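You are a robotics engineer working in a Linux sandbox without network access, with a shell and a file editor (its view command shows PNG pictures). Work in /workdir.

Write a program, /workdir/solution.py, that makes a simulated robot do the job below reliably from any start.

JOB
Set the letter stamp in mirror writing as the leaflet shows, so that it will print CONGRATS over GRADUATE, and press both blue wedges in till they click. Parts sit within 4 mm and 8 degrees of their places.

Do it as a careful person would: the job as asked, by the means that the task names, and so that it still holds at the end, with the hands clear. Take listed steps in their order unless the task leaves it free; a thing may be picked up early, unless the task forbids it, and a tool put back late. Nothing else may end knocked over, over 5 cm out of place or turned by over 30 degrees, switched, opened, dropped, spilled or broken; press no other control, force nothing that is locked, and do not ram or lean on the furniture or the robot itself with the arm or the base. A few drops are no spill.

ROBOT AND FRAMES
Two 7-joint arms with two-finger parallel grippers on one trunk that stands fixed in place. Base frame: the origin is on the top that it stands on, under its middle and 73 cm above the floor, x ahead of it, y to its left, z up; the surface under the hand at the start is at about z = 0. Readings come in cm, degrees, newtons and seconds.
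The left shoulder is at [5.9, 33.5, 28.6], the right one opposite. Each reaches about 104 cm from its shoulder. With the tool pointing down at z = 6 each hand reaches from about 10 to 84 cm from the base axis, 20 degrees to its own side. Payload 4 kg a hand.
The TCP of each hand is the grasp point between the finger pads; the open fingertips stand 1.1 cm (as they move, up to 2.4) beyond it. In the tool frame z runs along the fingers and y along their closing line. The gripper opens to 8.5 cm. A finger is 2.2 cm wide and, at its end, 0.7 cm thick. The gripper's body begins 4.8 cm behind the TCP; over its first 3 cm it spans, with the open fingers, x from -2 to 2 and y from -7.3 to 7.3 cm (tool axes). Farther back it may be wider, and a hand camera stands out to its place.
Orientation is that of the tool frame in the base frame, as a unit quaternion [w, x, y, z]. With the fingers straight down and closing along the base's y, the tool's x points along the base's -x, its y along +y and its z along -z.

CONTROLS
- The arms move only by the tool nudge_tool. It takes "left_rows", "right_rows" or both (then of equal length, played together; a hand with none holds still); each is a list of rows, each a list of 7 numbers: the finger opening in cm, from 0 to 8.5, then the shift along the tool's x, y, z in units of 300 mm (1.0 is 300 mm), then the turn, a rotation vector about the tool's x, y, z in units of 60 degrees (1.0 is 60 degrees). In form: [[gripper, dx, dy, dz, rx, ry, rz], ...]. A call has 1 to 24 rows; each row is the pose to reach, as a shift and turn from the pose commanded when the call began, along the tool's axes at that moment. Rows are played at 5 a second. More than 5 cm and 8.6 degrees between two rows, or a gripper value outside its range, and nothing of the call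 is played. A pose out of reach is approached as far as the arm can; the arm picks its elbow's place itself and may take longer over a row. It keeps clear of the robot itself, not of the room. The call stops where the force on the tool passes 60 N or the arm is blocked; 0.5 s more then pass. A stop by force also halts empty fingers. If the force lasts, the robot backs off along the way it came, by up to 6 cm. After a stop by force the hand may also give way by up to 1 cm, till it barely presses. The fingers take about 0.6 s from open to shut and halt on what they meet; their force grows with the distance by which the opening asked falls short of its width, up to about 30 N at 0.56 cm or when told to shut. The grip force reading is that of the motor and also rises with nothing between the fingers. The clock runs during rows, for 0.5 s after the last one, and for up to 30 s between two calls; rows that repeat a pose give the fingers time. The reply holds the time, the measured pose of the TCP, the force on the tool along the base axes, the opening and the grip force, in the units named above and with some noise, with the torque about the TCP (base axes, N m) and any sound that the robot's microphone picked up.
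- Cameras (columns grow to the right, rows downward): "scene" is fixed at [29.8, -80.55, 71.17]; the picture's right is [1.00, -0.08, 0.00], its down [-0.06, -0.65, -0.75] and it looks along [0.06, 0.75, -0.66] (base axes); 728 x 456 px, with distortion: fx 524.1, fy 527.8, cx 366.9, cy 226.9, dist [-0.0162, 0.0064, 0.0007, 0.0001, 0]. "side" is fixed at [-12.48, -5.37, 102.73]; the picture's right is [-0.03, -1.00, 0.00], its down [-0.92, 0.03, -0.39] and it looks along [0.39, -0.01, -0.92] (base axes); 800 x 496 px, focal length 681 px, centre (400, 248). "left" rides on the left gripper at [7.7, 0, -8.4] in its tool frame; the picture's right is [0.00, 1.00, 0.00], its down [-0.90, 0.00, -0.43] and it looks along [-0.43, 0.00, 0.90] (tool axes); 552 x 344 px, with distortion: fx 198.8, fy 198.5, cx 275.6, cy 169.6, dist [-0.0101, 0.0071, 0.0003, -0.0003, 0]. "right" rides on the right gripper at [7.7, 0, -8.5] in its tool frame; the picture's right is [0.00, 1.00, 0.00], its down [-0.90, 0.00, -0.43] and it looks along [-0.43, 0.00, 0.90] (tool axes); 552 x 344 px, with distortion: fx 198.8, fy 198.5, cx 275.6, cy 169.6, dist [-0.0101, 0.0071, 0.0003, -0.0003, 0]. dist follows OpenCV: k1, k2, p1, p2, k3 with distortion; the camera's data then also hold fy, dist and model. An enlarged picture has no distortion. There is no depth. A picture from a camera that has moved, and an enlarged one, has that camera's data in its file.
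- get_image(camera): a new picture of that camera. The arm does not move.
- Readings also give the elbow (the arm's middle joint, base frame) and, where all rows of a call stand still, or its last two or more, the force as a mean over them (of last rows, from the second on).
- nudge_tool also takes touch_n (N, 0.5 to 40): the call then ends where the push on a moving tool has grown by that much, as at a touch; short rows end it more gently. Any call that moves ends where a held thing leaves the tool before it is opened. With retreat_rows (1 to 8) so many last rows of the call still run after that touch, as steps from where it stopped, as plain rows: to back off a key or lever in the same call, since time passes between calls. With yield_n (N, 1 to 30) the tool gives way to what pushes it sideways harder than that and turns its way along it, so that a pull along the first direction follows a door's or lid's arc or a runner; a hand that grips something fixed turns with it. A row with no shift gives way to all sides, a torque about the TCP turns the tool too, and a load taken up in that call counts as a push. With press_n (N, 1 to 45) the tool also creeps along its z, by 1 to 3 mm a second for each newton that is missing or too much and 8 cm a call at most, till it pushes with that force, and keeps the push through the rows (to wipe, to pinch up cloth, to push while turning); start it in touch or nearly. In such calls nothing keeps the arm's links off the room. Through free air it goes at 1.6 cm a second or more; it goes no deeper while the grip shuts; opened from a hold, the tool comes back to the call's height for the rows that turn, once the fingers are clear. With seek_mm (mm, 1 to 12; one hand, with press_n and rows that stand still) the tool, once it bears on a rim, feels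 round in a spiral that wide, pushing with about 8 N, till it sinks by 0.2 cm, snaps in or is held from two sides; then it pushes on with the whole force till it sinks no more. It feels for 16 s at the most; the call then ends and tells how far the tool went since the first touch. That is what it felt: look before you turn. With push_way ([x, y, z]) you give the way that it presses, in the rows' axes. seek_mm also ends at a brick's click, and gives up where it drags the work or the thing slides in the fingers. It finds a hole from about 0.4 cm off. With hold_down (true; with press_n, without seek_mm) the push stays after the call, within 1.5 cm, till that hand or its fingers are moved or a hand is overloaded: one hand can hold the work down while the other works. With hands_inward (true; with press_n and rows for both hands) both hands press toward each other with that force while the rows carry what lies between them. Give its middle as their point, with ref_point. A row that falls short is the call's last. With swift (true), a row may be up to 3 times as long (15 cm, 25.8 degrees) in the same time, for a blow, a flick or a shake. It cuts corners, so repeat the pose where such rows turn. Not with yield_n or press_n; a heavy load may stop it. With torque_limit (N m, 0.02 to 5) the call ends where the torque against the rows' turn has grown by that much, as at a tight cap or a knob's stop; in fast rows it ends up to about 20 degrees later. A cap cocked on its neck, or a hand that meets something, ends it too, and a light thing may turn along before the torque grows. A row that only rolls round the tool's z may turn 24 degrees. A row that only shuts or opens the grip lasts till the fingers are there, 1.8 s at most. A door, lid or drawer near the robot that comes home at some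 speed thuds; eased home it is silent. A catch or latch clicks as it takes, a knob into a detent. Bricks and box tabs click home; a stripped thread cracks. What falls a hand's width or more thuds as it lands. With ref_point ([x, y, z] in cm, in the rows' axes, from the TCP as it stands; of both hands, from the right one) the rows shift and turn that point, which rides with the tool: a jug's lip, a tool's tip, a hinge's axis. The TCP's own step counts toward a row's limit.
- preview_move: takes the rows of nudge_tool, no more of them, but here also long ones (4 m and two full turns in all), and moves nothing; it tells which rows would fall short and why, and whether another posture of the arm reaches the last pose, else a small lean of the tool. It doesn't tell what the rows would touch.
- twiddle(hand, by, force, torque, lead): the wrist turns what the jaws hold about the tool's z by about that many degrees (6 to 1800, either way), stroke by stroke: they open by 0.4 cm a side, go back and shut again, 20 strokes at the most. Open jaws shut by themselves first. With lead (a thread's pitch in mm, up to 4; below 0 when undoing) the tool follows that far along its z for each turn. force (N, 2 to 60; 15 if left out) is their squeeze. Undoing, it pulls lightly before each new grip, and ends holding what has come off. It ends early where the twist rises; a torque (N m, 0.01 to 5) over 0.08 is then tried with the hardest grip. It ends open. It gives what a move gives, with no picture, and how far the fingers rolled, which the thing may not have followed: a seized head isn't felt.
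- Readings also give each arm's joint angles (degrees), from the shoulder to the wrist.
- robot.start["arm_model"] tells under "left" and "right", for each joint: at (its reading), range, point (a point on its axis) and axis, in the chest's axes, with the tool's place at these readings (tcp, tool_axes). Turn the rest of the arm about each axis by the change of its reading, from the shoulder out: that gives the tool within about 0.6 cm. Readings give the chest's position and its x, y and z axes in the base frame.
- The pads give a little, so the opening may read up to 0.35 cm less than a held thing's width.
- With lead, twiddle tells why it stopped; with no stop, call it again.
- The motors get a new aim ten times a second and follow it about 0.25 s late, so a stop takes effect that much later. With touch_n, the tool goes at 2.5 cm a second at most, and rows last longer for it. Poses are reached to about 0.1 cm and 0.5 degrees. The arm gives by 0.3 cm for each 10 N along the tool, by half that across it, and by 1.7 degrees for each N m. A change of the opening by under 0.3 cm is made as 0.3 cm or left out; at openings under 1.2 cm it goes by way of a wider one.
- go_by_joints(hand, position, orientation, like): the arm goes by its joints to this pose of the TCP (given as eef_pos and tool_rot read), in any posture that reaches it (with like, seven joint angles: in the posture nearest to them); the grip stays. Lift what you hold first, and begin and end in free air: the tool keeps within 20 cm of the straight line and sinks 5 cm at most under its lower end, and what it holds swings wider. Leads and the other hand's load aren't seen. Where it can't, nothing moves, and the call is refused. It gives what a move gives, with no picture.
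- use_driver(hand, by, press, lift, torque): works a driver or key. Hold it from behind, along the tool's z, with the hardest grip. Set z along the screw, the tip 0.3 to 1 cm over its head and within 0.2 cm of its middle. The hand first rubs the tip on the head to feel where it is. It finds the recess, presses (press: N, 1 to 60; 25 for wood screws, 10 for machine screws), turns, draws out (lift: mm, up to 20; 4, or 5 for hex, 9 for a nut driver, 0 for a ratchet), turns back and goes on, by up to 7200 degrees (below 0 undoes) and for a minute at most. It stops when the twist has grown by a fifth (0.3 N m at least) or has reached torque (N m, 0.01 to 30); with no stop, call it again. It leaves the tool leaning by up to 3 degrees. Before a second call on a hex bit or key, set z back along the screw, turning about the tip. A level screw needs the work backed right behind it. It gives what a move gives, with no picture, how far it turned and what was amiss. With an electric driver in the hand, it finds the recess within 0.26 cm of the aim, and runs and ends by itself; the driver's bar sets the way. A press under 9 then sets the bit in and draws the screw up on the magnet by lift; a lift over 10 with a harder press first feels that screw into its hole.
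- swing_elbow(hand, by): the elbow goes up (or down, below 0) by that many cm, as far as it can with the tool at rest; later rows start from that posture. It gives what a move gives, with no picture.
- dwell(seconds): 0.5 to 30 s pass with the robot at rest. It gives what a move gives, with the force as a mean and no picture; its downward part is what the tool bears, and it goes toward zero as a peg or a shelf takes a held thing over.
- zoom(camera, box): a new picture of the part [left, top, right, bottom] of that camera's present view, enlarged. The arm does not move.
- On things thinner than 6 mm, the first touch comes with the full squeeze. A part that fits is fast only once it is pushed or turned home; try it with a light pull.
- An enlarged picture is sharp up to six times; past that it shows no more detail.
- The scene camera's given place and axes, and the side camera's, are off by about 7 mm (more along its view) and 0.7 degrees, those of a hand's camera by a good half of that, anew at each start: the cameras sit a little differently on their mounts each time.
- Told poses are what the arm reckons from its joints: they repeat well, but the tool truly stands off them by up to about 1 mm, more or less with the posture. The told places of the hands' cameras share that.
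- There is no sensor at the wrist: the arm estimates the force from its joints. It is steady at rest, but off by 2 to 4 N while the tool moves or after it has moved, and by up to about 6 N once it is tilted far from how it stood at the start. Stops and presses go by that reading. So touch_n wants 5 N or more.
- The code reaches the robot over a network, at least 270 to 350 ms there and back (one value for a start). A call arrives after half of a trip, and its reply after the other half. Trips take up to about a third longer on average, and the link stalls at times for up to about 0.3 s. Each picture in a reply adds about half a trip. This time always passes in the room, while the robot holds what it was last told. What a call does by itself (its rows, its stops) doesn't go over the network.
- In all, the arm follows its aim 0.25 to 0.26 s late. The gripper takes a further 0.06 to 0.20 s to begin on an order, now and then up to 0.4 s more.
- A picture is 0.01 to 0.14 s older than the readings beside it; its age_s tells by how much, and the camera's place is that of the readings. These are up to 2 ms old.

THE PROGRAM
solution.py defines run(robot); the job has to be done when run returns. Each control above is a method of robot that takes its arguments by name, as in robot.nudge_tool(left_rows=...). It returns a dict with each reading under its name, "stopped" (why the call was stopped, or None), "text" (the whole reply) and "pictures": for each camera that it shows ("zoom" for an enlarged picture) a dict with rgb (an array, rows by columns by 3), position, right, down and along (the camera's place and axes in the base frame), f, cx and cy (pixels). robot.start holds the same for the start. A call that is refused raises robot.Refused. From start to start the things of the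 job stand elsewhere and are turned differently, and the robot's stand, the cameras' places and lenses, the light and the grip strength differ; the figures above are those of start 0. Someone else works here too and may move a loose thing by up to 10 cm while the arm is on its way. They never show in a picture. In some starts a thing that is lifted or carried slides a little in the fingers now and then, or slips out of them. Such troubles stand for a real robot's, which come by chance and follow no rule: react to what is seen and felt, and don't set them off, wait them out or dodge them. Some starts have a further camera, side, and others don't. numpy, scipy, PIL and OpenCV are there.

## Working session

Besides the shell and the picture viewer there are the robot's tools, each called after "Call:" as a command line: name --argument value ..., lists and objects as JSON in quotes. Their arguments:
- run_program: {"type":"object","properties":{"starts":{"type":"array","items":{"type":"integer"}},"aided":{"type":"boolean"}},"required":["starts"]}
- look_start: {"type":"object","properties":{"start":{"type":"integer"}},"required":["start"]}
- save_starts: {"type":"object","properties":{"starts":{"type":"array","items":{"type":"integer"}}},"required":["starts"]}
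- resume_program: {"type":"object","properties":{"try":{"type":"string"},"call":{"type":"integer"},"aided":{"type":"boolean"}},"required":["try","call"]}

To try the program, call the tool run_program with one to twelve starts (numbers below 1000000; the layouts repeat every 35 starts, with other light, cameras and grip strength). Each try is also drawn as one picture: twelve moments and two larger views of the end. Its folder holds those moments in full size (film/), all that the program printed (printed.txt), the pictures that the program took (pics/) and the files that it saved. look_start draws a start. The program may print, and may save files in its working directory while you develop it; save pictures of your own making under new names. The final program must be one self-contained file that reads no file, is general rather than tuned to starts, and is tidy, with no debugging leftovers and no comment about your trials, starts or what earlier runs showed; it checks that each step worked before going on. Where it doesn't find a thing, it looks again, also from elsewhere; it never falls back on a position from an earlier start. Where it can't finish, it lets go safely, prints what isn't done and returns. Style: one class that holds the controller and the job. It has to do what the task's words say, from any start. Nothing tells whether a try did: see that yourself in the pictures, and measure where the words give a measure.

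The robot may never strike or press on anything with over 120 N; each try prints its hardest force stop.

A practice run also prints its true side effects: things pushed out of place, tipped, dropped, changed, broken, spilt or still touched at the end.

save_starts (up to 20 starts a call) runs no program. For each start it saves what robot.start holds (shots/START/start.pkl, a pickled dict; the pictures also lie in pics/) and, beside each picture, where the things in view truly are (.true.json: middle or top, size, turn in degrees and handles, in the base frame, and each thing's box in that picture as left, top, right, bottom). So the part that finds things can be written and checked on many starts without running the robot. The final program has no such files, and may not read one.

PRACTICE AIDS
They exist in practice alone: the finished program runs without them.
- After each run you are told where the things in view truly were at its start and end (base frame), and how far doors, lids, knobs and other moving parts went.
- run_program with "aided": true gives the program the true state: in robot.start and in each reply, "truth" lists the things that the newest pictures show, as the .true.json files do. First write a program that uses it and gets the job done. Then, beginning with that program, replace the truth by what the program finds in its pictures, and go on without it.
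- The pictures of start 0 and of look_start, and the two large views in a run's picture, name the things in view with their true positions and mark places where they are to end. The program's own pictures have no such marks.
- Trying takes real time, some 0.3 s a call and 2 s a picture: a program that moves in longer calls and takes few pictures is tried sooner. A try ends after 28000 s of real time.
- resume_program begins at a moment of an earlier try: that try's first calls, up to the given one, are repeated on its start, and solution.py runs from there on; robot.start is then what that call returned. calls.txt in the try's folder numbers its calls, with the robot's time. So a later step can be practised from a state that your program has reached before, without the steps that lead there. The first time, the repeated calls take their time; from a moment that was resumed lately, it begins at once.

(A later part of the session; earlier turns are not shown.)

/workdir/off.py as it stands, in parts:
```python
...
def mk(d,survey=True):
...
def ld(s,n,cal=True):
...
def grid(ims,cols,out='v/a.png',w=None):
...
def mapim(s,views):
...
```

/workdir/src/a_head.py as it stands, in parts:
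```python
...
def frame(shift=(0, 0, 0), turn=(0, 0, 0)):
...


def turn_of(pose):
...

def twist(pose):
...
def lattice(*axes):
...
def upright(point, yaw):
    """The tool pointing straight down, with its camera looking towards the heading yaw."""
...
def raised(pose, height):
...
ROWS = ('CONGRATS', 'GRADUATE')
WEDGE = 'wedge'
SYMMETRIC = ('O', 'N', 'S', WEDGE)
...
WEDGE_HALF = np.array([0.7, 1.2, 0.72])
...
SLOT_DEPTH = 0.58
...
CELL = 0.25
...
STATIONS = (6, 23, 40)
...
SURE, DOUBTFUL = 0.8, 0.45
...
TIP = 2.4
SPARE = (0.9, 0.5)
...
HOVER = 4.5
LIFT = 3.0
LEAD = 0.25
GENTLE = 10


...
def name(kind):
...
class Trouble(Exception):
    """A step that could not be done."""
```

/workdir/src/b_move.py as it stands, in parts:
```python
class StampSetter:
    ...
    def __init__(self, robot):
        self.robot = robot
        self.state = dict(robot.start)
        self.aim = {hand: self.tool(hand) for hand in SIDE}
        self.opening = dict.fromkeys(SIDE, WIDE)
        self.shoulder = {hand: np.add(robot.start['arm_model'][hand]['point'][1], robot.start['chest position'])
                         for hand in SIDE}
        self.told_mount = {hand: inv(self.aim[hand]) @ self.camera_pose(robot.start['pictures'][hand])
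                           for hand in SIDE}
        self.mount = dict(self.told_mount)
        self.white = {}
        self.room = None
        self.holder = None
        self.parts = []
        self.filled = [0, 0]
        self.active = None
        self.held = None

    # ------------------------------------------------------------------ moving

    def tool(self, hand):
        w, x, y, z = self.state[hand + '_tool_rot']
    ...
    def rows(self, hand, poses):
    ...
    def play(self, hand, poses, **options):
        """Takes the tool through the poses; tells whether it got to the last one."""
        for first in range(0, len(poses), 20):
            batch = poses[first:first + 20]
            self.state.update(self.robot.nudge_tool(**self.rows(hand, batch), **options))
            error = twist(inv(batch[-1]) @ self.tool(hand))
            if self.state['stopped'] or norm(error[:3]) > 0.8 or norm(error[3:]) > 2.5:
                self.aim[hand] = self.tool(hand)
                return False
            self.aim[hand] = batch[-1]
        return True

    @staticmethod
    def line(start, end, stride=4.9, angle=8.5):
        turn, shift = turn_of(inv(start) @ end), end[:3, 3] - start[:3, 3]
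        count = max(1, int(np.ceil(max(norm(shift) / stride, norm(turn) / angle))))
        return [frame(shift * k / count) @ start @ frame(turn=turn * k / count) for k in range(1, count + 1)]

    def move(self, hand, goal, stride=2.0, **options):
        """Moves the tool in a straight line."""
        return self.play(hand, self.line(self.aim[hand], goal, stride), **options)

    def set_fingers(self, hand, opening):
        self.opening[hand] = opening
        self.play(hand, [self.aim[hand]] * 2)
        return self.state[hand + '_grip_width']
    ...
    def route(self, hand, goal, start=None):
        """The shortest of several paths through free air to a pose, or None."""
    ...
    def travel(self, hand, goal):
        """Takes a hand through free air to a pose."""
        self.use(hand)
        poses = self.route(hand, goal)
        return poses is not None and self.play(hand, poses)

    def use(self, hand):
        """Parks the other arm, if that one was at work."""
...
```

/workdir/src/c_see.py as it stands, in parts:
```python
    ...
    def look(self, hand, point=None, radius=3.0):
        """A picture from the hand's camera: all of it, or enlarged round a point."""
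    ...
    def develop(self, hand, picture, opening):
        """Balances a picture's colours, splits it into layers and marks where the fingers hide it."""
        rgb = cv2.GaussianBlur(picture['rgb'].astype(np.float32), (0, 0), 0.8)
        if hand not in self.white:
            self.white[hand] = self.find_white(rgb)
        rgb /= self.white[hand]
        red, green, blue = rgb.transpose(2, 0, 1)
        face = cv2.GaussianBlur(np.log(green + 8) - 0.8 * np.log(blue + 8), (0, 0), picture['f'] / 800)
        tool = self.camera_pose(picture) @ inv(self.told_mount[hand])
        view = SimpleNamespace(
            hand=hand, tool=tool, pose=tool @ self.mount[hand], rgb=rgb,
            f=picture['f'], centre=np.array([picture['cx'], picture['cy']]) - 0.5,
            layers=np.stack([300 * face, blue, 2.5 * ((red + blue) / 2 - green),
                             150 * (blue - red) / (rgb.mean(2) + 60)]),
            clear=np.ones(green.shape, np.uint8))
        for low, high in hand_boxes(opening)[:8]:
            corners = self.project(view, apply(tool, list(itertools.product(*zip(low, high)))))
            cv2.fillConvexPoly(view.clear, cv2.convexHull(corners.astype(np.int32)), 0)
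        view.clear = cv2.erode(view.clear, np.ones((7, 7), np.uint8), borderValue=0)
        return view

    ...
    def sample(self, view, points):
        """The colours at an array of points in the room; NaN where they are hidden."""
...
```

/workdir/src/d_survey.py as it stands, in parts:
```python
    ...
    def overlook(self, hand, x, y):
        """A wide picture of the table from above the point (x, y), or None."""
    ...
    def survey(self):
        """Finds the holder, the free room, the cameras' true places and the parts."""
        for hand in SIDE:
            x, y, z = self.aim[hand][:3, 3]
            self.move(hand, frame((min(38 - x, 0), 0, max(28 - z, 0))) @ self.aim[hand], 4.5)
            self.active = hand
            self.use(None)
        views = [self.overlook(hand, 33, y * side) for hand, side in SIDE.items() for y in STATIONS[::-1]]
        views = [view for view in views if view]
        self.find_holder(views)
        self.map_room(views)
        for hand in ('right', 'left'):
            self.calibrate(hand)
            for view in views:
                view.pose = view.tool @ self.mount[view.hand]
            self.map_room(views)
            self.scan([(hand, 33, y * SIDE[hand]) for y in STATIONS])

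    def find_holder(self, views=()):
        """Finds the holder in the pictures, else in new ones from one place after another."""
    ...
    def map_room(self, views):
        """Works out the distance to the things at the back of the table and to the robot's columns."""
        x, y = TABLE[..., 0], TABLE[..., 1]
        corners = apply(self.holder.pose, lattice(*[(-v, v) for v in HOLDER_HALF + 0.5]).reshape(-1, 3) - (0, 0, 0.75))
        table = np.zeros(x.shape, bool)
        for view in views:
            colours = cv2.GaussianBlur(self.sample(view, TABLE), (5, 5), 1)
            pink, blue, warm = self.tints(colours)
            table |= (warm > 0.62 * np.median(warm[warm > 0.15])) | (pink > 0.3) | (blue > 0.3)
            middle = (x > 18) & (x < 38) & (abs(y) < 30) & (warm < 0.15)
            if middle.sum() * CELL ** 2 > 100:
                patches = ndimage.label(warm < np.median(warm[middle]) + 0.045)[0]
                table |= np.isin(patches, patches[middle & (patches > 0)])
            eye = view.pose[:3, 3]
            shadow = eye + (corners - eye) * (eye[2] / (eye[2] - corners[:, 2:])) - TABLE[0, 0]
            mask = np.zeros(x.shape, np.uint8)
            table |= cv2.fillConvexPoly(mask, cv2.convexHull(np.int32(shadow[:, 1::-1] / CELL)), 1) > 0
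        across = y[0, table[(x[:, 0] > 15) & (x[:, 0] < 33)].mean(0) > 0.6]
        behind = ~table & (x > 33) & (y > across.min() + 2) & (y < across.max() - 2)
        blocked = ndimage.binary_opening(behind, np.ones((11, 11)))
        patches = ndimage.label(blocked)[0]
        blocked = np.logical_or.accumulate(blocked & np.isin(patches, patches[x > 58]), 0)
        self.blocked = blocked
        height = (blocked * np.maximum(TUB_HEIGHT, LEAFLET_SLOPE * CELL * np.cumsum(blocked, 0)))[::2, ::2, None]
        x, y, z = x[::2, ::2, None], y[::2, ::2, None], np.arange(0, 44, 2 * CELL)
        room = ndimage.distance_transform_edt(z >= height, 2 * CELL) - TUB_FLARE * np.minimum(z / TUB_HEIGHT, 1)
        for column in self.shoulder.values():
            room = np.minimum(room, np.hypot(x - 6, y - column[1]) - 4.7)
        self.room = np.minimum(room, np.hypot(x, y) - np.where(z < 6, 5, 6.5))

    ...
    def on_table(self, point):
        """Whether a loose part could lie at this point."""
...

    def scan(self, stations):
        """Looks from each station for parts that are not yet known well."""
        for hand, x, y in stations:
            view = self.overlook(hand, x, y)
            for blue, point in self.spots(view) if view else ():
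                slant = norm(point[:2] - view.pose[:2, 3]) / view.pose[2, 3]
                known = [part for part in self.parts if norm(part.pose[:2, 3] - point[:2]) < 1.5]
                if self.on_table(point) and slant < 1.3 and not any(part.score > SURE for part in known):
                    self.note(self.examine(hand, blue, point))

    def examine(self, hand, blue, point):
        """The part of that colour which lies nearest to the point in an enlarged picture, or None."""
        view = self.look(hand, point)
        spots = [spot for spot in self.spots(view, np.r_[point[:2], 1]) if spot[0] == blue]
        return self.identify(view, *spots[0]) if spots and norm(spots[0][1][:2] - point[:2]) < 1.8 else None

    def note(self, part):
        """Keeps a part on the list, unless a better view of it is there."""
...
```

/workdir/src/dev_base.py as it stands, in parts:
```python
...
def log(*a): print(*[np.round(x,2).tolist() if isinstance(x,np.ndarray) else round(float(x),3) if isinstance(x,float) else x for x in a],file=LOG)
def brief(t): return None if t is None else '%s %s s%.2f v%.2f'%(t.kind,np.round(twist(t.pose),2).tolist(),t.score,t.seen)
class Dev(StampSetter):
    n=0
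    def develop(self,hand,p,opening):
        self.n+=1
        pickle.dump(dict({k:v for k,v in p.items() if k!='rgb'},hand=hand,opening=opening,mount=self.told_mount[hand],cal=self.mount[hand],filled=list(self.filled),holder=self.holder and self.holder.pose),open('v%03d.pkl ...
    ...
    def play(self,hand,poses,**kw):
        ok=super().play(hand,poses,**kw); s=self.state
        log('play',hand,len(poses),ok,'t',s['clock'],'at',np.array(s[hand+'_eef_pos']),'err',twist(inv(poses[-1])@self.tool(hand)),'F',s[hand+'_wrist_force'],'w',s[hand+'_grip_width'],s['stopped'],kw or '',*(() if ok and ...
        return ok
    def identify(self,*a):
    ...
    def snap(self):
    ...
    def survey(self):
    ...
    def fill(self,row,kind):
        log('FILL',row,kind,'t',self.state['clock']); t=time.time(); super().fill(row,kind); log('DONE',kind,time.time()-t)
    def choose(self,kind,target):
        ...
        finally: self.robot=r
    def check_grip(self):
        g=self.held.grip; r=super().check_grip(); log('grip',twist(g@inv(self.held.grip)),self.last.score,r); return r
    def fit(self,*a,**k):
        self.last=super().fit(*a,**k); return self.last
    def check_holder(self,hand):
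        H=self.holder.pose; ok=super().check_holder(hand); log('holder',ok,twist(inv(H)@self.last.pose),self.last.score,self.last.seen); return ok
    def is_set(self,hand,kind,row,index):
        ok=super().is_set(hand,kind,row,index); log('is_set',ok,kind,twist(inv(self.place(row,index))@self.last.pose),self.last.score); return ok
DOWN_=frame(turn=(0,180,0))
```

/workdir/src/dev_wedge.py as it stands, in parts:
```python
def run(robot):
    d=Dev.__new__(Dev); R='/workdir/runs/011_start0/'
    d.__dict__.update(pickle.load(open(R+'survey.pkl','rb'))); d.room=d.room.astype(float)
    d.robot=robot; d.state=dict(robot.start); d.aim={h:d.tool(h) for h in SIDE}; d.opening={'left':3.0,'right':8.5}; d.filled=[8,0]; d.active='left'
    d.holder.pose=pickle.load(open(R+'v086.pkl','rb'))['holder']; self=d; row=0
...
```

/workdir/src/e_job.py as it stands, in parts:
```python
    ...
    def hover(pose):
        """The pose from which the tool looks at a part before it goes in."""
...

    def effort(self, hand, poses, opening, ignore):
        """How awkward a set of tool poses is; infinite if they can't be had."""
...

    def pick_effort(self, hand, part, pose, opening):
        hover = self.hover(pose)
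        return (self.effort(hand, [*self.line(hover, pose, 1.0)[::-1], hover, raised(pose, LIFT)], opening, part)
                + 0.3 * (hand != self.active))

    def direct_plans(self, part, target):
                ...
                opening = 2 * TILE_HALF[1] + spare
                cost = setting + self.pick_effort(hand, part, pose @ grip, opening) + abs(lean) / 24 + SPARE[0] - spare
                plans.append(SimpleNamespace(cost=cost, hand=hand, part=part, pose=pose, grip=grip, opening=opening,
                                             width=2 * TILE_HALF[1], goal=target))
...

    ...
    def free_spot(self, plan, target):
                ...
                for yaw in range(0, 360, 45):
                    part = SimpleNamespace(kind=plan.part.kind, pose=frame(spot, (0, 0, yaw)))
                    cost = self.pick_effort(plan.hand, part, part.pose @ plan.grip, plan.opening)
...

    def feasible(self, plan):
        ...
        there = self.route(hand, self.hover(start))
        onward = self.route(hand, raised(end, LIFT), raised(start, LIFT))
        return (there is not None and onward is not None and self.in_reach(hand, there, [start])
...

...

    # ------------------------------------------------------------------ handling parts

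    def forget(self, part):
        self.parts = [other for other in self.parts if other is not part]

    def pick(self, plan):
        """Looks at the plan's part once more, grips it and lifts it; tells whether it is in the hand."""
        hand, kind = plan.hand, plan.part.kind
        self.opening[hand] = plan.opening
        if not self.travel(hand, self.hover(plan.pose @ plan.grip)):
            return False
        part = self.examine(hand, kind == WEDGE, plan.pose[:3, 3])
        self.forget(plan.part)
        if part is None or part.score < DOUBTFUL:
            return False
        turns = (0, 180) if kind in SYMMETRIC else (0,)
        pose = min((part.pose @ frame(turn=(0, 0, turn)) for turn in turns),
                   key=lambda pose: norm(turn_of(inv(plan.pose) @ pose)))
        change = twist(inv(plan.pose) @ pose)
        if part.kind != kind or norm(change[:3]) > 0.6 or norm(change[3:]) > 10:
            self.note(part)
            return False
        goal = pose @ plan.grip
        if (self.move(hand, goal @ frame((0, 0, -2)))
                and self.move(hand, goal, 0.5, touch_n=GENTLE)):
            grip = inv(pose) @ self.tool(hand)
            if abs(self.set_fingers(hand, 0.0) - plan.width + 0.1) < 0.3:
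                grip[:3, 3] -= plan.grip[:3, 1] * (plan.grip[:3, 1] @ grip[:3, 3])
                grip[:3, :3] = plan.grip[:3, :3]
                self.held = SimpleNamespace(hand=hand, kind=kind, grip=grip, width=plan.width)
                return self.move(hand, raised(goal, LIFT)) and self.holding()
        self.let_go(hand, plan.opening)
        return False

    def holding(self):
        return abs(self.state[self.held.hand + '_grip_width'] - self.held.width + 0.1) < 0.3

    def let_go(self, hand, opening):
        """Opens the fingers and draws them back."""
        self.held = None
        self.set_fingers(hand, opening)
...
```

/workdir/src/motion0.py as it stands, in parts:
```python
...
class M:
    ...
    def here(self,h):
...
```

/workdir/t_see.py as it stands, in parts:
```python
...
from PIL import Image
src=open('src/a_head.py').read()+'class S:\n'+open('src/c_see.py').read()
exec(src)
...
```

```bash
cd /workdir && cp -r src src_v1 && python3 - <<'E'
import re
def sub(f,a,b):
    s=open(f).read(); assert s.count(a)==1,(f,a,s.count(a)); open(f,'w').write(s.replace(a,b))
sub('src/c_see.py',"""        face = cv2.GaussianBlur(np.log(green + 8) - 0.8 * np.log(blue + 8), (0, 0), picture['f'] / 800)
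""","""        face = cv2.GaussianBlur(np.log(rgb + 8) @ np.float32((0.7, 1, -1.5)), (0, 0), picture['f'] / 800)
""")
sub('src/d_survey.py',"""            table |= (warm > 0.62 * np.median(warm[warm > 0.15])) | (pink > 0.3) | (blue > 0.3)
""","""            patches = ndimage.label((warm > 0.62 * np.median(warm[warm > 0.15])) | (pink > 0.3) | (blue > 0.3))[0]
            table |= (patches > 0) & (np.bincount(patches.ravel())[patches] * CELL ** 2 > 40)
""")
sub('src/d_survey.py',"""            self.scan([(hand, 33, y * SIDE[hand]) for y in STATIONS])
""","""            for y in STATIONS:
                self.scan(self.overlook(hand, 33, y * SIDE[hand]))
        if self.missing():
            self.take_stock(self.holder.pose[:3, 3])
""")
s=open('src/d_survey.py').read()
a=s.index('    def scan('); b=s.index('    def examine(')
s=s[:a]+'''    def missing(self):
        """The kinds of parts that are still needed but not on the list."""
        needed = [kind for word, count in zip(ROWS, self.filled) for kind in (*word, WEDGE)[count:]]
        return Counter(needed) - Counter(part.kind for part in self.parts)

    def take_stock(self, point):
        """Looks over the table again, beginning near a point, till no part is missing."""
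        stations = [(hand, x, y * side) for hand, side in SIDE.items() for x in (33, 23) for y in (-11, *STATIONS)]
        stations.sort(key=lambda station: np.hypot(station[1] - point[0], station[2] - point[1])
                      + 25 * (station[0] != self.active) + 30 * (station[1] < 30))
        for station in stations:
            view = self.overlook(*station)
            if view:
                if not self.track_holder(view):
                    self.find_holder([view])
                    view = self.overlook(*station)
                self.scan(view)
                if not self.missing():
                    return

    def track_holder(self, view):
        """Measures the holder's pose anew, if it is in view; tells whether it is still about there."""
        holder = self.fit(view, 'holder', self.holder.pose, (1, 1, 0.1, 0.3, 0.3, 3), (0.4, 0.2, 0.1, 0.06))
        if holder.score > 0.75 and holder.seen > 0.3:
            self.holder.pose = holder.pose
        return holder.score > 0.75 or holder.seen < 0.3

    def scan(self, view):
        """Brings the list of parts up to date with what a wide picture shows."""
        if view is None:
            return
        eye = view.pose[:3, 3]
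        spots = [(blue, point) for blue, point in self.spots(view) if self.on_table(point)]
        for part in self.parts:
            place = part.pose[:3, 3]
            shows = not np.isnan(self.sample(view, place + lattice((-1, 1), (-1, 1), [0])[:, :, 0])).any()
            if shows and norm(place - eye) < 1.4 * eye[2] and all(norm(point - place) > 1.5 for _, point in spots):
                self.forget(part)
        for blue, point in spots:
            known = [part for part in self.parts if norm(part.pose[:2, 3] - point[:2]) < 1.5]
            if norm(point - eye) < 1.6 * eye[2] and not any(part.score > SURE for part in known):
                self.note(self.examine(view.hand, blue, point))

'''+s[b:]
s+='''
    def forget(self, part):
        self.parts = [other for other in self.parts if other is not part]
'''
open('src/d_survey.py','w').write(s)
sub('src/b_move.py',"""            self.state.update(self.robot.nudge_tool(**self.rows(hand, batch), **options))
""","""            reply = self.robot.nudge_tool(**self.rows(hand, batch), **options)
            self.state.update(reply)
            self.clicked |= any(sound in str(reply.get('heard')) for sound in ('click', 'snap'))
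""")
sub('src/b_move.py',"""        self.held = None

    # ----""","""        self.held = None
        self.clicked = False
        self.locked = [False, False]

    # ----""")
sub('src/b_move.py',"""        return poses is not None and self.play(hand, poses)

    def use""","""        if poses is None or not self.play(hand, poses):
            return False
        # The joints' friction explains only a small error; the rest is an error of the aim kept here.
        error, friction = twist(inv(goal) @ self.tool(hand)), np.repeat((0.15, 0.3), 3)
        error -= 0.7 * np.clip(error, -friction, friction)
        self.aim[hand] = goal @ frame(error[:3], error[3:])
        return True

    def use""")
sub('src/a_head.py','''    """A step that could not be done."""
''','''    """A step that could not be done."""


def require(condition, trouble):
    if not condition:
        raise Trouble(trouble)
''')
sub('src/a_head.py',"LIFT = 3.0\nLEAD = 0.25\nGENTLE = 10\n","CARRY = 4.6\nLEAD = 0.4\nGENTLE = 10\nATTEMPTS = 10\n")
s=open('src/e_job.py').read()
s=s[:s.index('    # ------------------------------------------------------------------ handling parts')]
s=s.replace("hover, raised(pose, LIFT)], opening, part)","hover, self.lifted(pose, part.pose)], opening, part)")
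s=s.replace("onward = self.route(hand, raised(end, LIFT), raised(start, LIFT))","onward = self.route(hand, self.lifted(end, plan.goal), self.lifted(start, plan.pose))")
s=s.replace('''    def effort(self''','''    @staticmethod
    def lifted(tool, part):
        """The tool's pose when it has lifted a part clear of everything that lies on the table."""
        return raised(tool, max(CARRY - part[2, 3], 2))

    def effort(self''')
s=s.replace("""                cost = setting + self.pick_effort(hand, part, pose @ grip, opening) + abs(lean) / 24 + SPARE[0] - spare
""","""                cost = (setting + self.pick_effort(hand, part, pose @ grip, opening) + abs(lean) / 24
                        + SPARE[0] - spare + 5 * max(SURE - part.score, 0))
""").replace("SimpleNamespace(kind=plan.part.kind, pose=frame(spot, (0, 0, yaw)))","SimpleNamespace(kind=plan.part.kind, pose=frame(spot, (0, 0, yaw)), score=SURE)")
s+='''    # ------------------------------------------------------------------ handling parts

    def pick(self, plan):
        """Looks at the plan's part once more, grips it and lifts it."""
        hand, kind = plan.hand, plan.part.kind
        self.opening[hand] = plan.opening
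        require(self.travel(hand, self.hover(plan.pose @ plan.grip)), f'the hand did not get to {name(kind)}')
        part = self.examine(hand, kind == WEDGE, plan.pose[:3, 3])
        self.forget(plan.part)
        self.note(part)
        require(part and part.kind == kind and part.score > DOUBTFUL, f'{name(kind)} is not where it was seen')
        turns = (0, 180) if kind in SYMMETRIC else (0,)
        pose = min((part.pose @ frame(turn=(0, 0, turn)) for turn in turns),
                   key=lambda pose: norm(turn_of(inv(plan.pose) @ pose)))
        change = twist(inv(plan.pose) @ pose)
        require(norm(change[:3]) < 0.8 and norm(change[3:]) < 15, f'{name(kind)} lies otherwise than was seen')
        self.forget(part)
        goal = pose @ plan.grip
        require(self.move(hand, goal @ frame((0, 0, -2)), touch_n=GENTLE) and self.move(hand, goal, 0.5, touch_n=GENTLE),
                f'the fingers met something on their way to {name(kind)}')
        grip = inv(pose) @ self.tool(hand)
        grip[:3, 3] -= plan.grip[:3, 1] * (plan.grip[:3, 1] @ grip[:3, 3])
        grip[:3, :3] = plan.grip[:3, :3]
        self.set_fingers(hand, 0.0)
        self.held = SimpleNamespace(hand=hand, kind=kind, grip=grip, width=plan.width, origin=goal)
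        require(self.holding() and self.move(hand, self.lifted(goal, pose)) and self.holding(),
                f'{name(kind)} did not stay between the fingers')

    def holding(self):
        return abs(self.state[self.held.hand + '_grip_width'] - self.held.width + 0.1) < 0.3

    def carry(self, goal):
        """Takes the held part to where it hangs over a pose."""
        held = self.held
        require(self.travel(held.hand, self.lifted(goal @ held.grip, goal)) and self.holding(),
                f'{name(held.kind)} did not get to its place')

    def let_go(self, hand, opening):
        """Opens the fingers and draws them back."""
        self.held = None
        self.set_fingers(hand, opening)
        self.move(hand, self.hover(self.aim[hand]))

    def put_down(self, tool):
        """Lowers the held part to the table, which it should meet with the tool at about this pose."""
        held = self.held
        self.move(held.hand, raised(tool, 1.2), touch_n=GENTLE)
        self.move(held.hand, raised(tool, -0.6), 0.3, touch_n=6)
        point = (self.tool(held.hand) @ inv(held.grip))[:3, 3]
        self.let_go(held.hand, held.width + SPARE[1])
        self.note(self.examine(held.hand, held.kind == WEDGE, point))

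    def check_grip(self):
        """Measures how the part sits between the fingers, in case it has slid."""
        held = self.held
        view = self.look(held.hand, (self.tool(held.hand) @ inv(held.grip))[:3, 3], 2.0)
        pose = view.tool @ inv(held.grip)
        part = self.fit(view, held.kind, pose, (0.05, 0.1, 0.02, 1, 3, 1))
        slid = max((self.fit(view, held.kind, pose @ frame((x, 0, z), (0, pitch, 0)), (0.2, 0.1, 0.2, 1, 10, 1))
                    for x in (0, 0.4, -0.4) for z in (0, -0.4) for pitch in (0, 15, -15)), key=lambda fit: fit.score)
        part = slid if slid.score > part.score + 0.08 else part
        require(part.score > DOUBTFUL, f'{name(held.kind)} does not sit well between the fingers')
        held.grip = inv(part.pose) @ view.tool

    def settle(self, hand, goal):
        """Moves to a pose and takes out the sideways error that the joints' friction leaves."""
        bias = np.eye(4)
        for attempt in range(4):
            self.move(hand, goal @ bias)
            error = twist(inv(goal) @ self.tool(hand))
            if attempt == 3 or (abs(error[1]) < 0.07 and abs(error[0]) < 0.15):
                return bias
            bias = bias @ frame(-0.6 * error[:3])

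    def insert(self, row, index):
        """Lowers the held part into its slot, slides it up to its neighbour and lets go."""
        held, hand = self.held, self.held.hand
        for offset in (0, 0, 0.08, -0.08, 0.14, -0.14):
            require(self.holding(), f'{name(held.kind)} slipped out of the fingers')
            self.check_grip()
            require(self.track_holder(self.look(hand)), 'the holder is not where it was seen')
            target = self.place(row, index)
            require(self.effort(hand, [raised(target @ held.grip, 0.15)], 3.0, self.holder) < np.inf,
                    f'{name(held.kind)} can not be set as it is held')
            entry = target @ frame((0 if held.kind == WEDGE else -LEAD, offset, SLOT_DEPTH))
            self.move(hand, entry @ frame((0, 0, 1.2)) @ held.grip)
            bias = self.settle(hand, entry @ frame((0, 0, 0.3)) @ held.grip)
            self.move(hand, entry @ frame((0, 0, -0.35)) @ held.grip @ bias, 0.25)
            reached = twist(inv(target) @ self.tool(hand) @ inv(held.grip))
            if reached[2] < SLOT_DEPTH - 0.18 and self.holding():
                self.move(hand, target @ frame((0, reached[1], 0.05)) @ held.grip, 0.2)
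                self.let_go(hand, 3.0)
                return
            self.move(hand, self.lifted(target @ held.grip, target))
        raise Trouble(f'{name(held.kind)} does not go into its slot')

    def is_set(self, hand, kind, row, index):
        """Whether a picture shows this part down in its place."""
        target = self.place(row, index)
        part = self.fit(self.look(hand, target[:3, 3], 2.5), kind, target, (0.5, 0.2, 0.05, 3, 3, 5))
        error = abs(twist(inv(target) @ part.pose))
        if kind == WEDGE:
            return part.score > DOUBTFUL and all(error[[0, 1, 5]] < (0.5, 0.25, 5))
        return part.score > DOUBTFUL and all(error < (0.4, 0.17, 0.45, 5, 8, 4))

    def press_wedge(self, row):
        """Presses a row's wedge down with the shut fingertips, harder and harder, till it clicks."""
        wedge = self.place(row, len(ROWS[row]))
        options = [(hand, wedge @ upright((-0.2 if yaw % 180 else -0.5, 0, WEDGE_HALF[2] + TIP + 0.4), yaw))
                   for hand in SIDE for yaw in range(0, 360, 90)]
        options = [(self.effort(hand, [pose, self.hover(pose)], 0.0, self.holder) + (hand != self.active)
                    + norm(turn_of(inv(self.aim[hand]) @ pose)) / 180, hand, pose) for hand, pose in options]
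        for cost, hand, pose in sorted(options, key=lambda option: option[0]):
            self.opening[hand] = 0.0
            if not self.clicked and cost < np.inf and self.travel(hand, self.hover(pose)):
                self.set_fingers(hand, 0.0)
                self.move(hand, pose, touch_n=GENTLE)
                for force in (12, 20, 28, 36, 44):
                    if not self.clicked:
                        self.play(hand, [self.aim[hand]] * 6, press_n=force)
                self.aim[hand] = self.tool(hand)
                self.move(hand, self.hover(pose))
        require(self.clicked, f'the wedge beside {ROWS[row]} did not click')
        self.locked[row] = True

    # ------------------------------------------------------------------ the job

    def recover(self):
        """Puts back what the hand holds, and takes stock of the table."""
        hand, held = self.active, self.held
        if held and self.holding() and self.travel(hand, self.lifted(held.origin, held.origin @ inv(held.grip))):
            self.put_down(held.origin)
        else:
            self.let_go(hand, max(self.opening[hand], 3.3))
        self.take_stock(self.aim[hand][:3, 3])

    def fill(self, row, kind):
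        """Gets one part into the next free place of a row."""
        index = self.filled[row]
        for _ in range(ATTEMPTS):
            try:
                target = self.place(row, index)
                plan = self.choose(kind, target)
                self.pick(plan)
                self.carry(plan.goal)
                if plan.goal is not target:
                    self.put_down(plan.goal @ self.held.grip)
                    continue
                self.clicked = False
                self.insert(row, index)
                require(self.is_set(plan.hand, kind, row, index), f'{name(kind)} is not down in its place')
                self.filled[row] += 1
                return
            except Trouble as trouble:
                self.report(trouble)
                self.recover()
        raise Trouble(f'{name(kind)} could not be set')

    def report(self, trouble):
        print(f'Trying again: {trouble}.')

    def run(self):
        try:
            self.survey()
            for row, word in enumerate(ROWS):
                for kind in (*word, WEDGE):
                    self.fill(row, kind)
                self.press_wedge(row)
            self.use(None)
            print('Done.')
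        except Trouble as trouble:
            print(f'Stopped: {trouble}.')
'''
open('src/e_job.py','w').write(s)
s=open('src/dev_base.py').read()
s=s.replace("*(() if ok and 'click' not in s['text'] and 'thud' not in s['text'] else (s['text'][:300].replace('\\n',' / '),)),","*[l for l in s['text'].split('\\n') if not l.startswith(('left','right','chest','clock'))],")
s=s[:s.index('    def check_grip')]+'''    fits=[]
    def fit(self,*a,**k):
        self.last=super().fit(*a,**k); self.fits=self.fits[-30:]+[self.last]; return self.last
    def check_grip(self):
        g=self.held.grip; self.fits=[]
        try: super().check_grip()
        finally:
            b=max(self.fits[1:],key=lambda f:f.score); P=self.tool(self.held.hand)@inv(g)
            log('grip',self.held.kind,twist(g@inv(self.held.grip)),'tight',self.fits[0].score,'loose',b.score,twist(inv(P)@b.pose))
    def track_holder(self,v):
        H=self.holder.pose; ok=super().track_holder(v); log('holder',ok,twist(inv(H)@self.last.pose),self.last.score,self.last.seen); return ok
    def is_set(self,hand,kind,row,index):
        ok=super().is_set(hand,kind,row,index); log('is_set',ok,kind,twist(inv(self.place(row,index))@self.last.pose),self.last.score); return ok
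    def take_stock(self,p):
        log('STOCK',dict(self.missing())); super().take_stock(p); log('STOCKED',dict(self.missing()),''.join(sorted(p.kind[0] for p in self.parts)))
    troubles=0
    def report(self,t):
        log('TROUBLE',t,'t',self.state['clock']); self.troubles+=1; print(int(self.state['clock']),t)
        pickle.dump(self.snap(),open('trouble%d.pkl'%self.troubles,'wb'))
        if self.troubles>self.limit: raise SystemExit
    limit=6
DOWN_=frame(turn=(0,180,0))
'''
s=s.replace("log('FILL',row,kind,'t',self.state['clock']);","log('FILL',row,kind,'t',self.state['clock']); pickle.dump(dict(self.snap(),room=None),open('fill%d%d.pkl'%(row,self.filled[row]),'wb'));")
s=s.replace("if self.troubles>self.limit: raise SystemExit","if self.troubles>self.limit: raise Quit")
s=s.replace("class Dev(StampSetter):","class Quit(Exception): pass\nclass Dev(StampSetter):")
open('src/dev_base.py','w').write(s)
open('src/dev_run.py','w').write('''def run(robot):
    try: Dev(robot).run()
    except Quit: print('quit')
''')
E
./build.sh dev_run.py; cat > t.py <<'E'
from off import *
s=mk('runs/011_start0')
views=[ld(s,n,cal=False) for n in range(1,7)]
s.map_room(views); grid([mapim(s,views)],1,w=1000)
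E
python3 t.py
```

```text
(no output)
```

View /workdir/v/a.png

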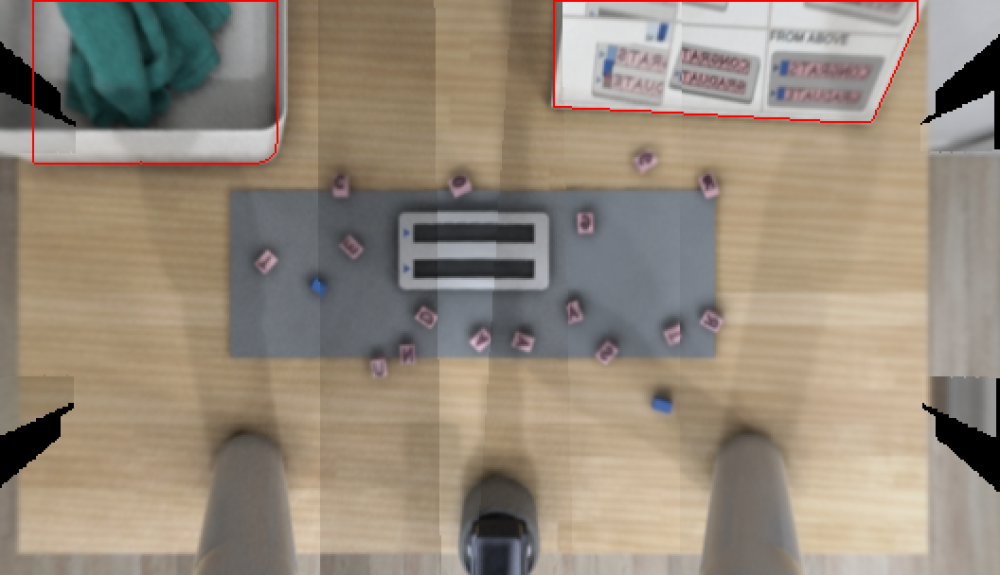

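Call:
run_program --starts '[2,4,6,7]'

```text
start 2: the program ran to its end; ended at 843 s after 561 calls; force stops 0; side effects: none; picture: runs/014_start2/film.png
truly, at the start (base frame, cm): stamp holder middle [38.8, 6.7, 1.1], turned 168.0 degrees; letter c tile middle [38.2, 32.1, 1.1], turned -168.0 degrees; letter o tile middle [30.5, 29.7, 1.3], turned -40.0 degrees; letter n tile middle [38.6, 27.2, 1.1], turned 73.0 degrees; letter g tile middle [40.6, -4.8, 0.9], turned -36.0 degrees; letter r tile middle [35.7, -22.1, 1.3], turned 151.0 degrees; letter a tile middle [14.7, -9.9, 1.1], turned -141.0 degrees; letter t tile middle [21.6, 2.1, 1.3], turned 89.0 degrees; letter s tile middle [27.1, -19.5, 1.3], turned 52.0 degrees; letter g tile middle [38.9, -13.8, 1.1], turned 28.0 degrees; letter r tile middle [21.6, -11.3, 1.3], turned 108.0 degrees; letter a tile middle [19.1, -1.9, 1.3], turned -171.0 degrees; letter d tile middle [14.9, 22.1, 1.1], turned 18.0 degrees; letter u tile middle [29.6, 41.3, 1.1], turned -47.0 degrees; letter a tile middle [37.1, 18.4, 1.3], turned -26.0 degrees; letter t tile middle [20.8, 19.2, 1.3], turned 77.0 degrees
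truly, at the end (base frame, cm): stamp holder middle [38.7, 6.9, 1.1], turned 169.0 degrees; letter c tile middle [31.4, 6.1, 2.4], turned 169.0 degrees; letter o tile middle [33.2, 5.7, 2.3], turned -11.0 degrees; letter n tile middle [34.9, 5.4, 2.3], turned 169.0 degrees; letter g tile middle [32.2, 10.5, 2.4], turned 169.0 degrees; letter r tile middle [34.0, 10.1, 2.3], turned 169.0 degrees; letter a tile middle [40.2, 4.3, 2.1], turned 168.0 degrees; letter t tile middle [42.0, 4.0, 2.0], turned 168.0 degrees; letter s tile middle [43.8, 3.6, 1.9], turned 168.0 degrees; letter g tile middle [36.7, 5.0, 2.2], turned 169.0 degrees; letter r tile middle [38.5, 4.7, 2.1], turned 168.0 degrees; letter a tile middle [35.8, 9.8, 2.2], turned 169.0 degrees; letter d tile middle [37.6, 9.4, 2.2], turned 169.0 degrees; letter u tile middle [39.4, 9.1, 2.1], turned 169.0 degrees; letter a tile middle [41.1, 8.7, 2.0], turned 169.0 degrees; letter t tile middle [42.9, 8.4, 2.0], turned 169.0 degrees
Done.

start 4: the program ran to its end; ended at 750 s after 476 calls; force stops 0; side effects: none; picture: runs/014_start4/film.png
truly, at the start (base frame, cm): stamp holder middle [34.7, -1.5, 1.2], turned -90.0 degrees; letter c tile middle [42.0, 23.2, 1.3], turned 130.0 degrees; letter o tile middle [44.4, -2.2, 0.9], turned 65.0 degrees; letter n tile middle [43.2, 30.9, 1.1], turned 152.0 degrees; letter g tile middle [43.9, -32.3, 1.1], turned 143.0 degrees; letter r tile middle [36.3, -18.6, 1.3], turned -72.0 degrees; letter a tile middle [30.4, -23.3, 1.3], turned -87.0 degrees; letter t tile middle [28.3, -31.3, 1.3], turned 156.0 degrees; letter s tile middle [6.7, -12.5, 0.9], turned 161.0 degrees; letter g tile middle [44.2, -20.7, 0.9], turned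 174.0 degrees; letter r tile middle [27.8, -15.9, 1.3], turned 92.0 degrees; letter a tile middle [18.8, -29.8, 0.9], turned -103.0 degrees; letter d tile middle [24.1, 6.8, 1.3], turned -133.0 degrees; letter u tile middle [40.8, 17.4, 1.3], turned 151.0 degrees; letter a tile middle [28.1, 21.8, 1.3], turned -87.0 degrees; letter t tile middle [22.0, 18.7, 1.3], turned -173.0 degrees
truly, at the end (base frame, cm): stamp holder middle [34.8, -1.7, 1.2], turned -90.0 degrees; letter c tile middle [37.0, -8.8, 2.2], turned -90.0 degrees; letter o tile middle [37.0, -7.0, 2.2], turned 91.0 degrees; letter n tile middle [37.0, -4.9, 2.2], turned 90.0 degrees; letter g tile middle [32.5, -8.8, 2.2], turned -90.0 degrees; letter r tile middle [37.0, -0.8, 2.2], turned -89.0 degrees; letter a tile middle [36.6, 1.4, 2.5], turned -86.0 degrees; letter t tile middle [32.5, 2.0, 2.2], turned -90.0 degrees; letter s tile middle [35.2, -37.2, 0.9], turned -172.0 degrees; letter g tile middle [37.0, -3.0, 2.2], turned -91.0 degrees; letter r tile middle [32.5, -7.0, 2.2], turned -90.0 degrees; letter a tile middle [32.5, 0.2, 2.2], turned -90.0 degrees; letter d tile middle [32.5, -3.4, 2.2], turned -90.0 degrees; letter u tile middle [32.5, -1.6, 2.2], turned -90.0 degrees; letter a tile middle [32.5, -5.2, 2.2], turned -90.0 degrees; letter t tile middle [46.5, 8.4, 0.9], turned -161.0 degrees
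Done.

start 6: the program ran to its end; ended at 904 s after 577 calls; force stops 0; side effects: none; picture: runs/014_start6/film.png
truly, at the start (base frame, cm): stamp holder middle [39.0, 19.1, 1.1], turned 14.0 degrees; letter c tile middle [29.3, 43.3, 1.3], turned -136.0 degrees; letter o tile middle [37.5, 36.7, 1.3], turned 21.0 degrees; letter n tile middle [30.4, 50.1, 1.3], turned -13.0 degrees; letter g tile middle [35.2, -14.1, 1.1], turned -7.0 degrees; letter r tile middle [43.4, -3.7, 0.9], turned 84.0 degrees; letter a tile middle [16.5, -0.4, 1.3], turned 6.0 degrees; letter t tile middle [20.2, -5.5, 1.3], turned 21.0 degrees; letter s tile middle [23.8, -10.8, 1.3], turned -79.0 degrees; letter g tile middle [40.4, -13.6, 0.9], turned -174.0 degrees; letter r tile middle [15.8, 4.0, 1.3], turned 38.0 degrees; letter a tile middle [19.0, 10.9, 1.3], turned 145.0 degrees; letter d tile middle [26.8, 51.9, 0.9], turned -174.0 degrees; letter u tile middle [34.7, 43.0, 1.3], turned 162.0 degrees; letter a tile middle [19.3, 23.8, 1.3], turned 173.0 degrees; letter t tile middle [15.3, 34.4, 1.2], turned -67.0 degrees
truly, at the end (base frame, cm): stamp holder middle [39.2, 19.0, 1.1], turned 15.0 degrees; letter c tile middle [45.5, 23.0, 1.9], turned 15.0 degrees; letter o tile middle [43.8, 22.6, 1.9], turned 15.0 degrees; letter n tile middle [42.0, 22.1, 2.0], turned 15.0 degrees; letter g tile middle [40.3, 21.6, 2.1], turned 15.0 degrees; letter r tile middle [44.9, 18.2, 1.9], turned 15.0 degrees; letter a tile middle [36.8, 20.7, 2.2], turned 15.0 degrees; letter t tile middle [35.1, 20.2, 2.2], turned 15.0 degrees; letter s tile middle [33.3, 19.8, 2.3], turned 15.0 degrees; letter g tile middle [46.6, 18.6, 1.8], turned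 15.0 degrees; letter r tile middle [38.6, 21.1, 2.1], turned 15.0 degrees; letter a tile middle [43.2, 17.7, 2.0], turned 15.0 degrees; letter d tile middle [41.4, 17.2, 2.0], turned 15.0 degrees; letter u tile middle [39.7, 16.8, 2.1], turned 15.0 degrees; letter a tile middle [37.9, 16.3, 2.1], turned 15.0 degrees; letter t tile middle [36.2, 15.9, 2.2], turned 15.0 degrees
727 no way was found to grip the letter T
842 the fingers met something on their way to a wedge
Done.

start 7: the program ran to its end; ended at 735 s after 474 calls; force stops 0; side effects: none; picture: runs/014_start7/film.png
truly, at the start (base frame, cm): stamp holder middle [40.0, 10.9, 1.2], turned 5.0 degrees; letter c tile middle [23.1, 9.7, 1.3], turned 137.0 degrees; letter o tile middle [22.0, 30.6, 1.3], turned -71.0 degrees; letter n tile middle [44.2, 25.0, 0.9], turned -148.0 degrees; letter g tile middle [36.6, 0.2, 1.3], turned -71.0 degrees; letter r tile middle [43.7, -1.7, 1.0], turned -170.0 degrees; letter a tile middle [27.1, 3.6, 1.3], turned -26.0 degrees; letter t tile middle [12.8, -4.6, 0.9], turned 163.0 degrees; letter s tile middle [25.9, -8.6, 1.3], turned -66.0 degrees; letter g tile middle [46.1, -19.5, 0.9], turned -105.0 degrees; letter r tile middle [20.2, 5.1, 1.2], turned -40.0 degrees; letter a tile middle [29.0, -15.3, 1.3], turned 83.0 degrees; letter d tile middle [39.1, 35.1, 1.3], turned -179.0 degrees; letter u tile middle [25.7, 20.3, 1.3], turned 80.0 degrees; letter a tile middle [36.0, 22.6, 1.3], turned -108.0 degrees; letter t tile middle [26.2, 13.9, 1.3], turned 91.0 degrees
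truly, at the end (base frame, cm): stamp holder middle [40.2, 11.0, 1.2], turned 5.0 degrees; letter c tile middle [47.0, 13.9, 2.2], turned 5.0 degrees; letter o tile middle [45.3, 13.7, 2.2], turned -175.0 degrees; letter n tile middle [43.5, 13.5, 2.2], turned -175.0 degrees; letter g tile middle [41.7, 13.3, 2.2], turned 5.0 degrees; letter r tile middle [45.7, 9.3, 2.2], turned 5.0 degrees; letter a tile middle [43.9, 9.1, 2.2], turned 5.0 degrees; letter t tile middle [36.7, 8.4, 2.2], turned 6.0 degrees; letter s tile middle [34.5, 12.7, 2.2], turned -175.0 degrees; letter g tile middle [47.5, 9.4, 2.2], turned 5.0 degrees; letter r tile middle [39.9, 13.2, 2.2], turned 5.0 degrees; letter a tile middle [38.1, 13.1, 2.2], turned 5.0 degrees; letter d tile middle [42.1, 8.9, 2.2], turned 6.0 degrees; letter u tile middle [40.3, 8.7, 2.2], turned 6.0 degrees; letter a tile middle [38.5, 8.6, 2.2], turned 6.0 degrees; letter t tile middle [36.3, 12.9, 2.2], turned 5.0 degrees
Done.
```

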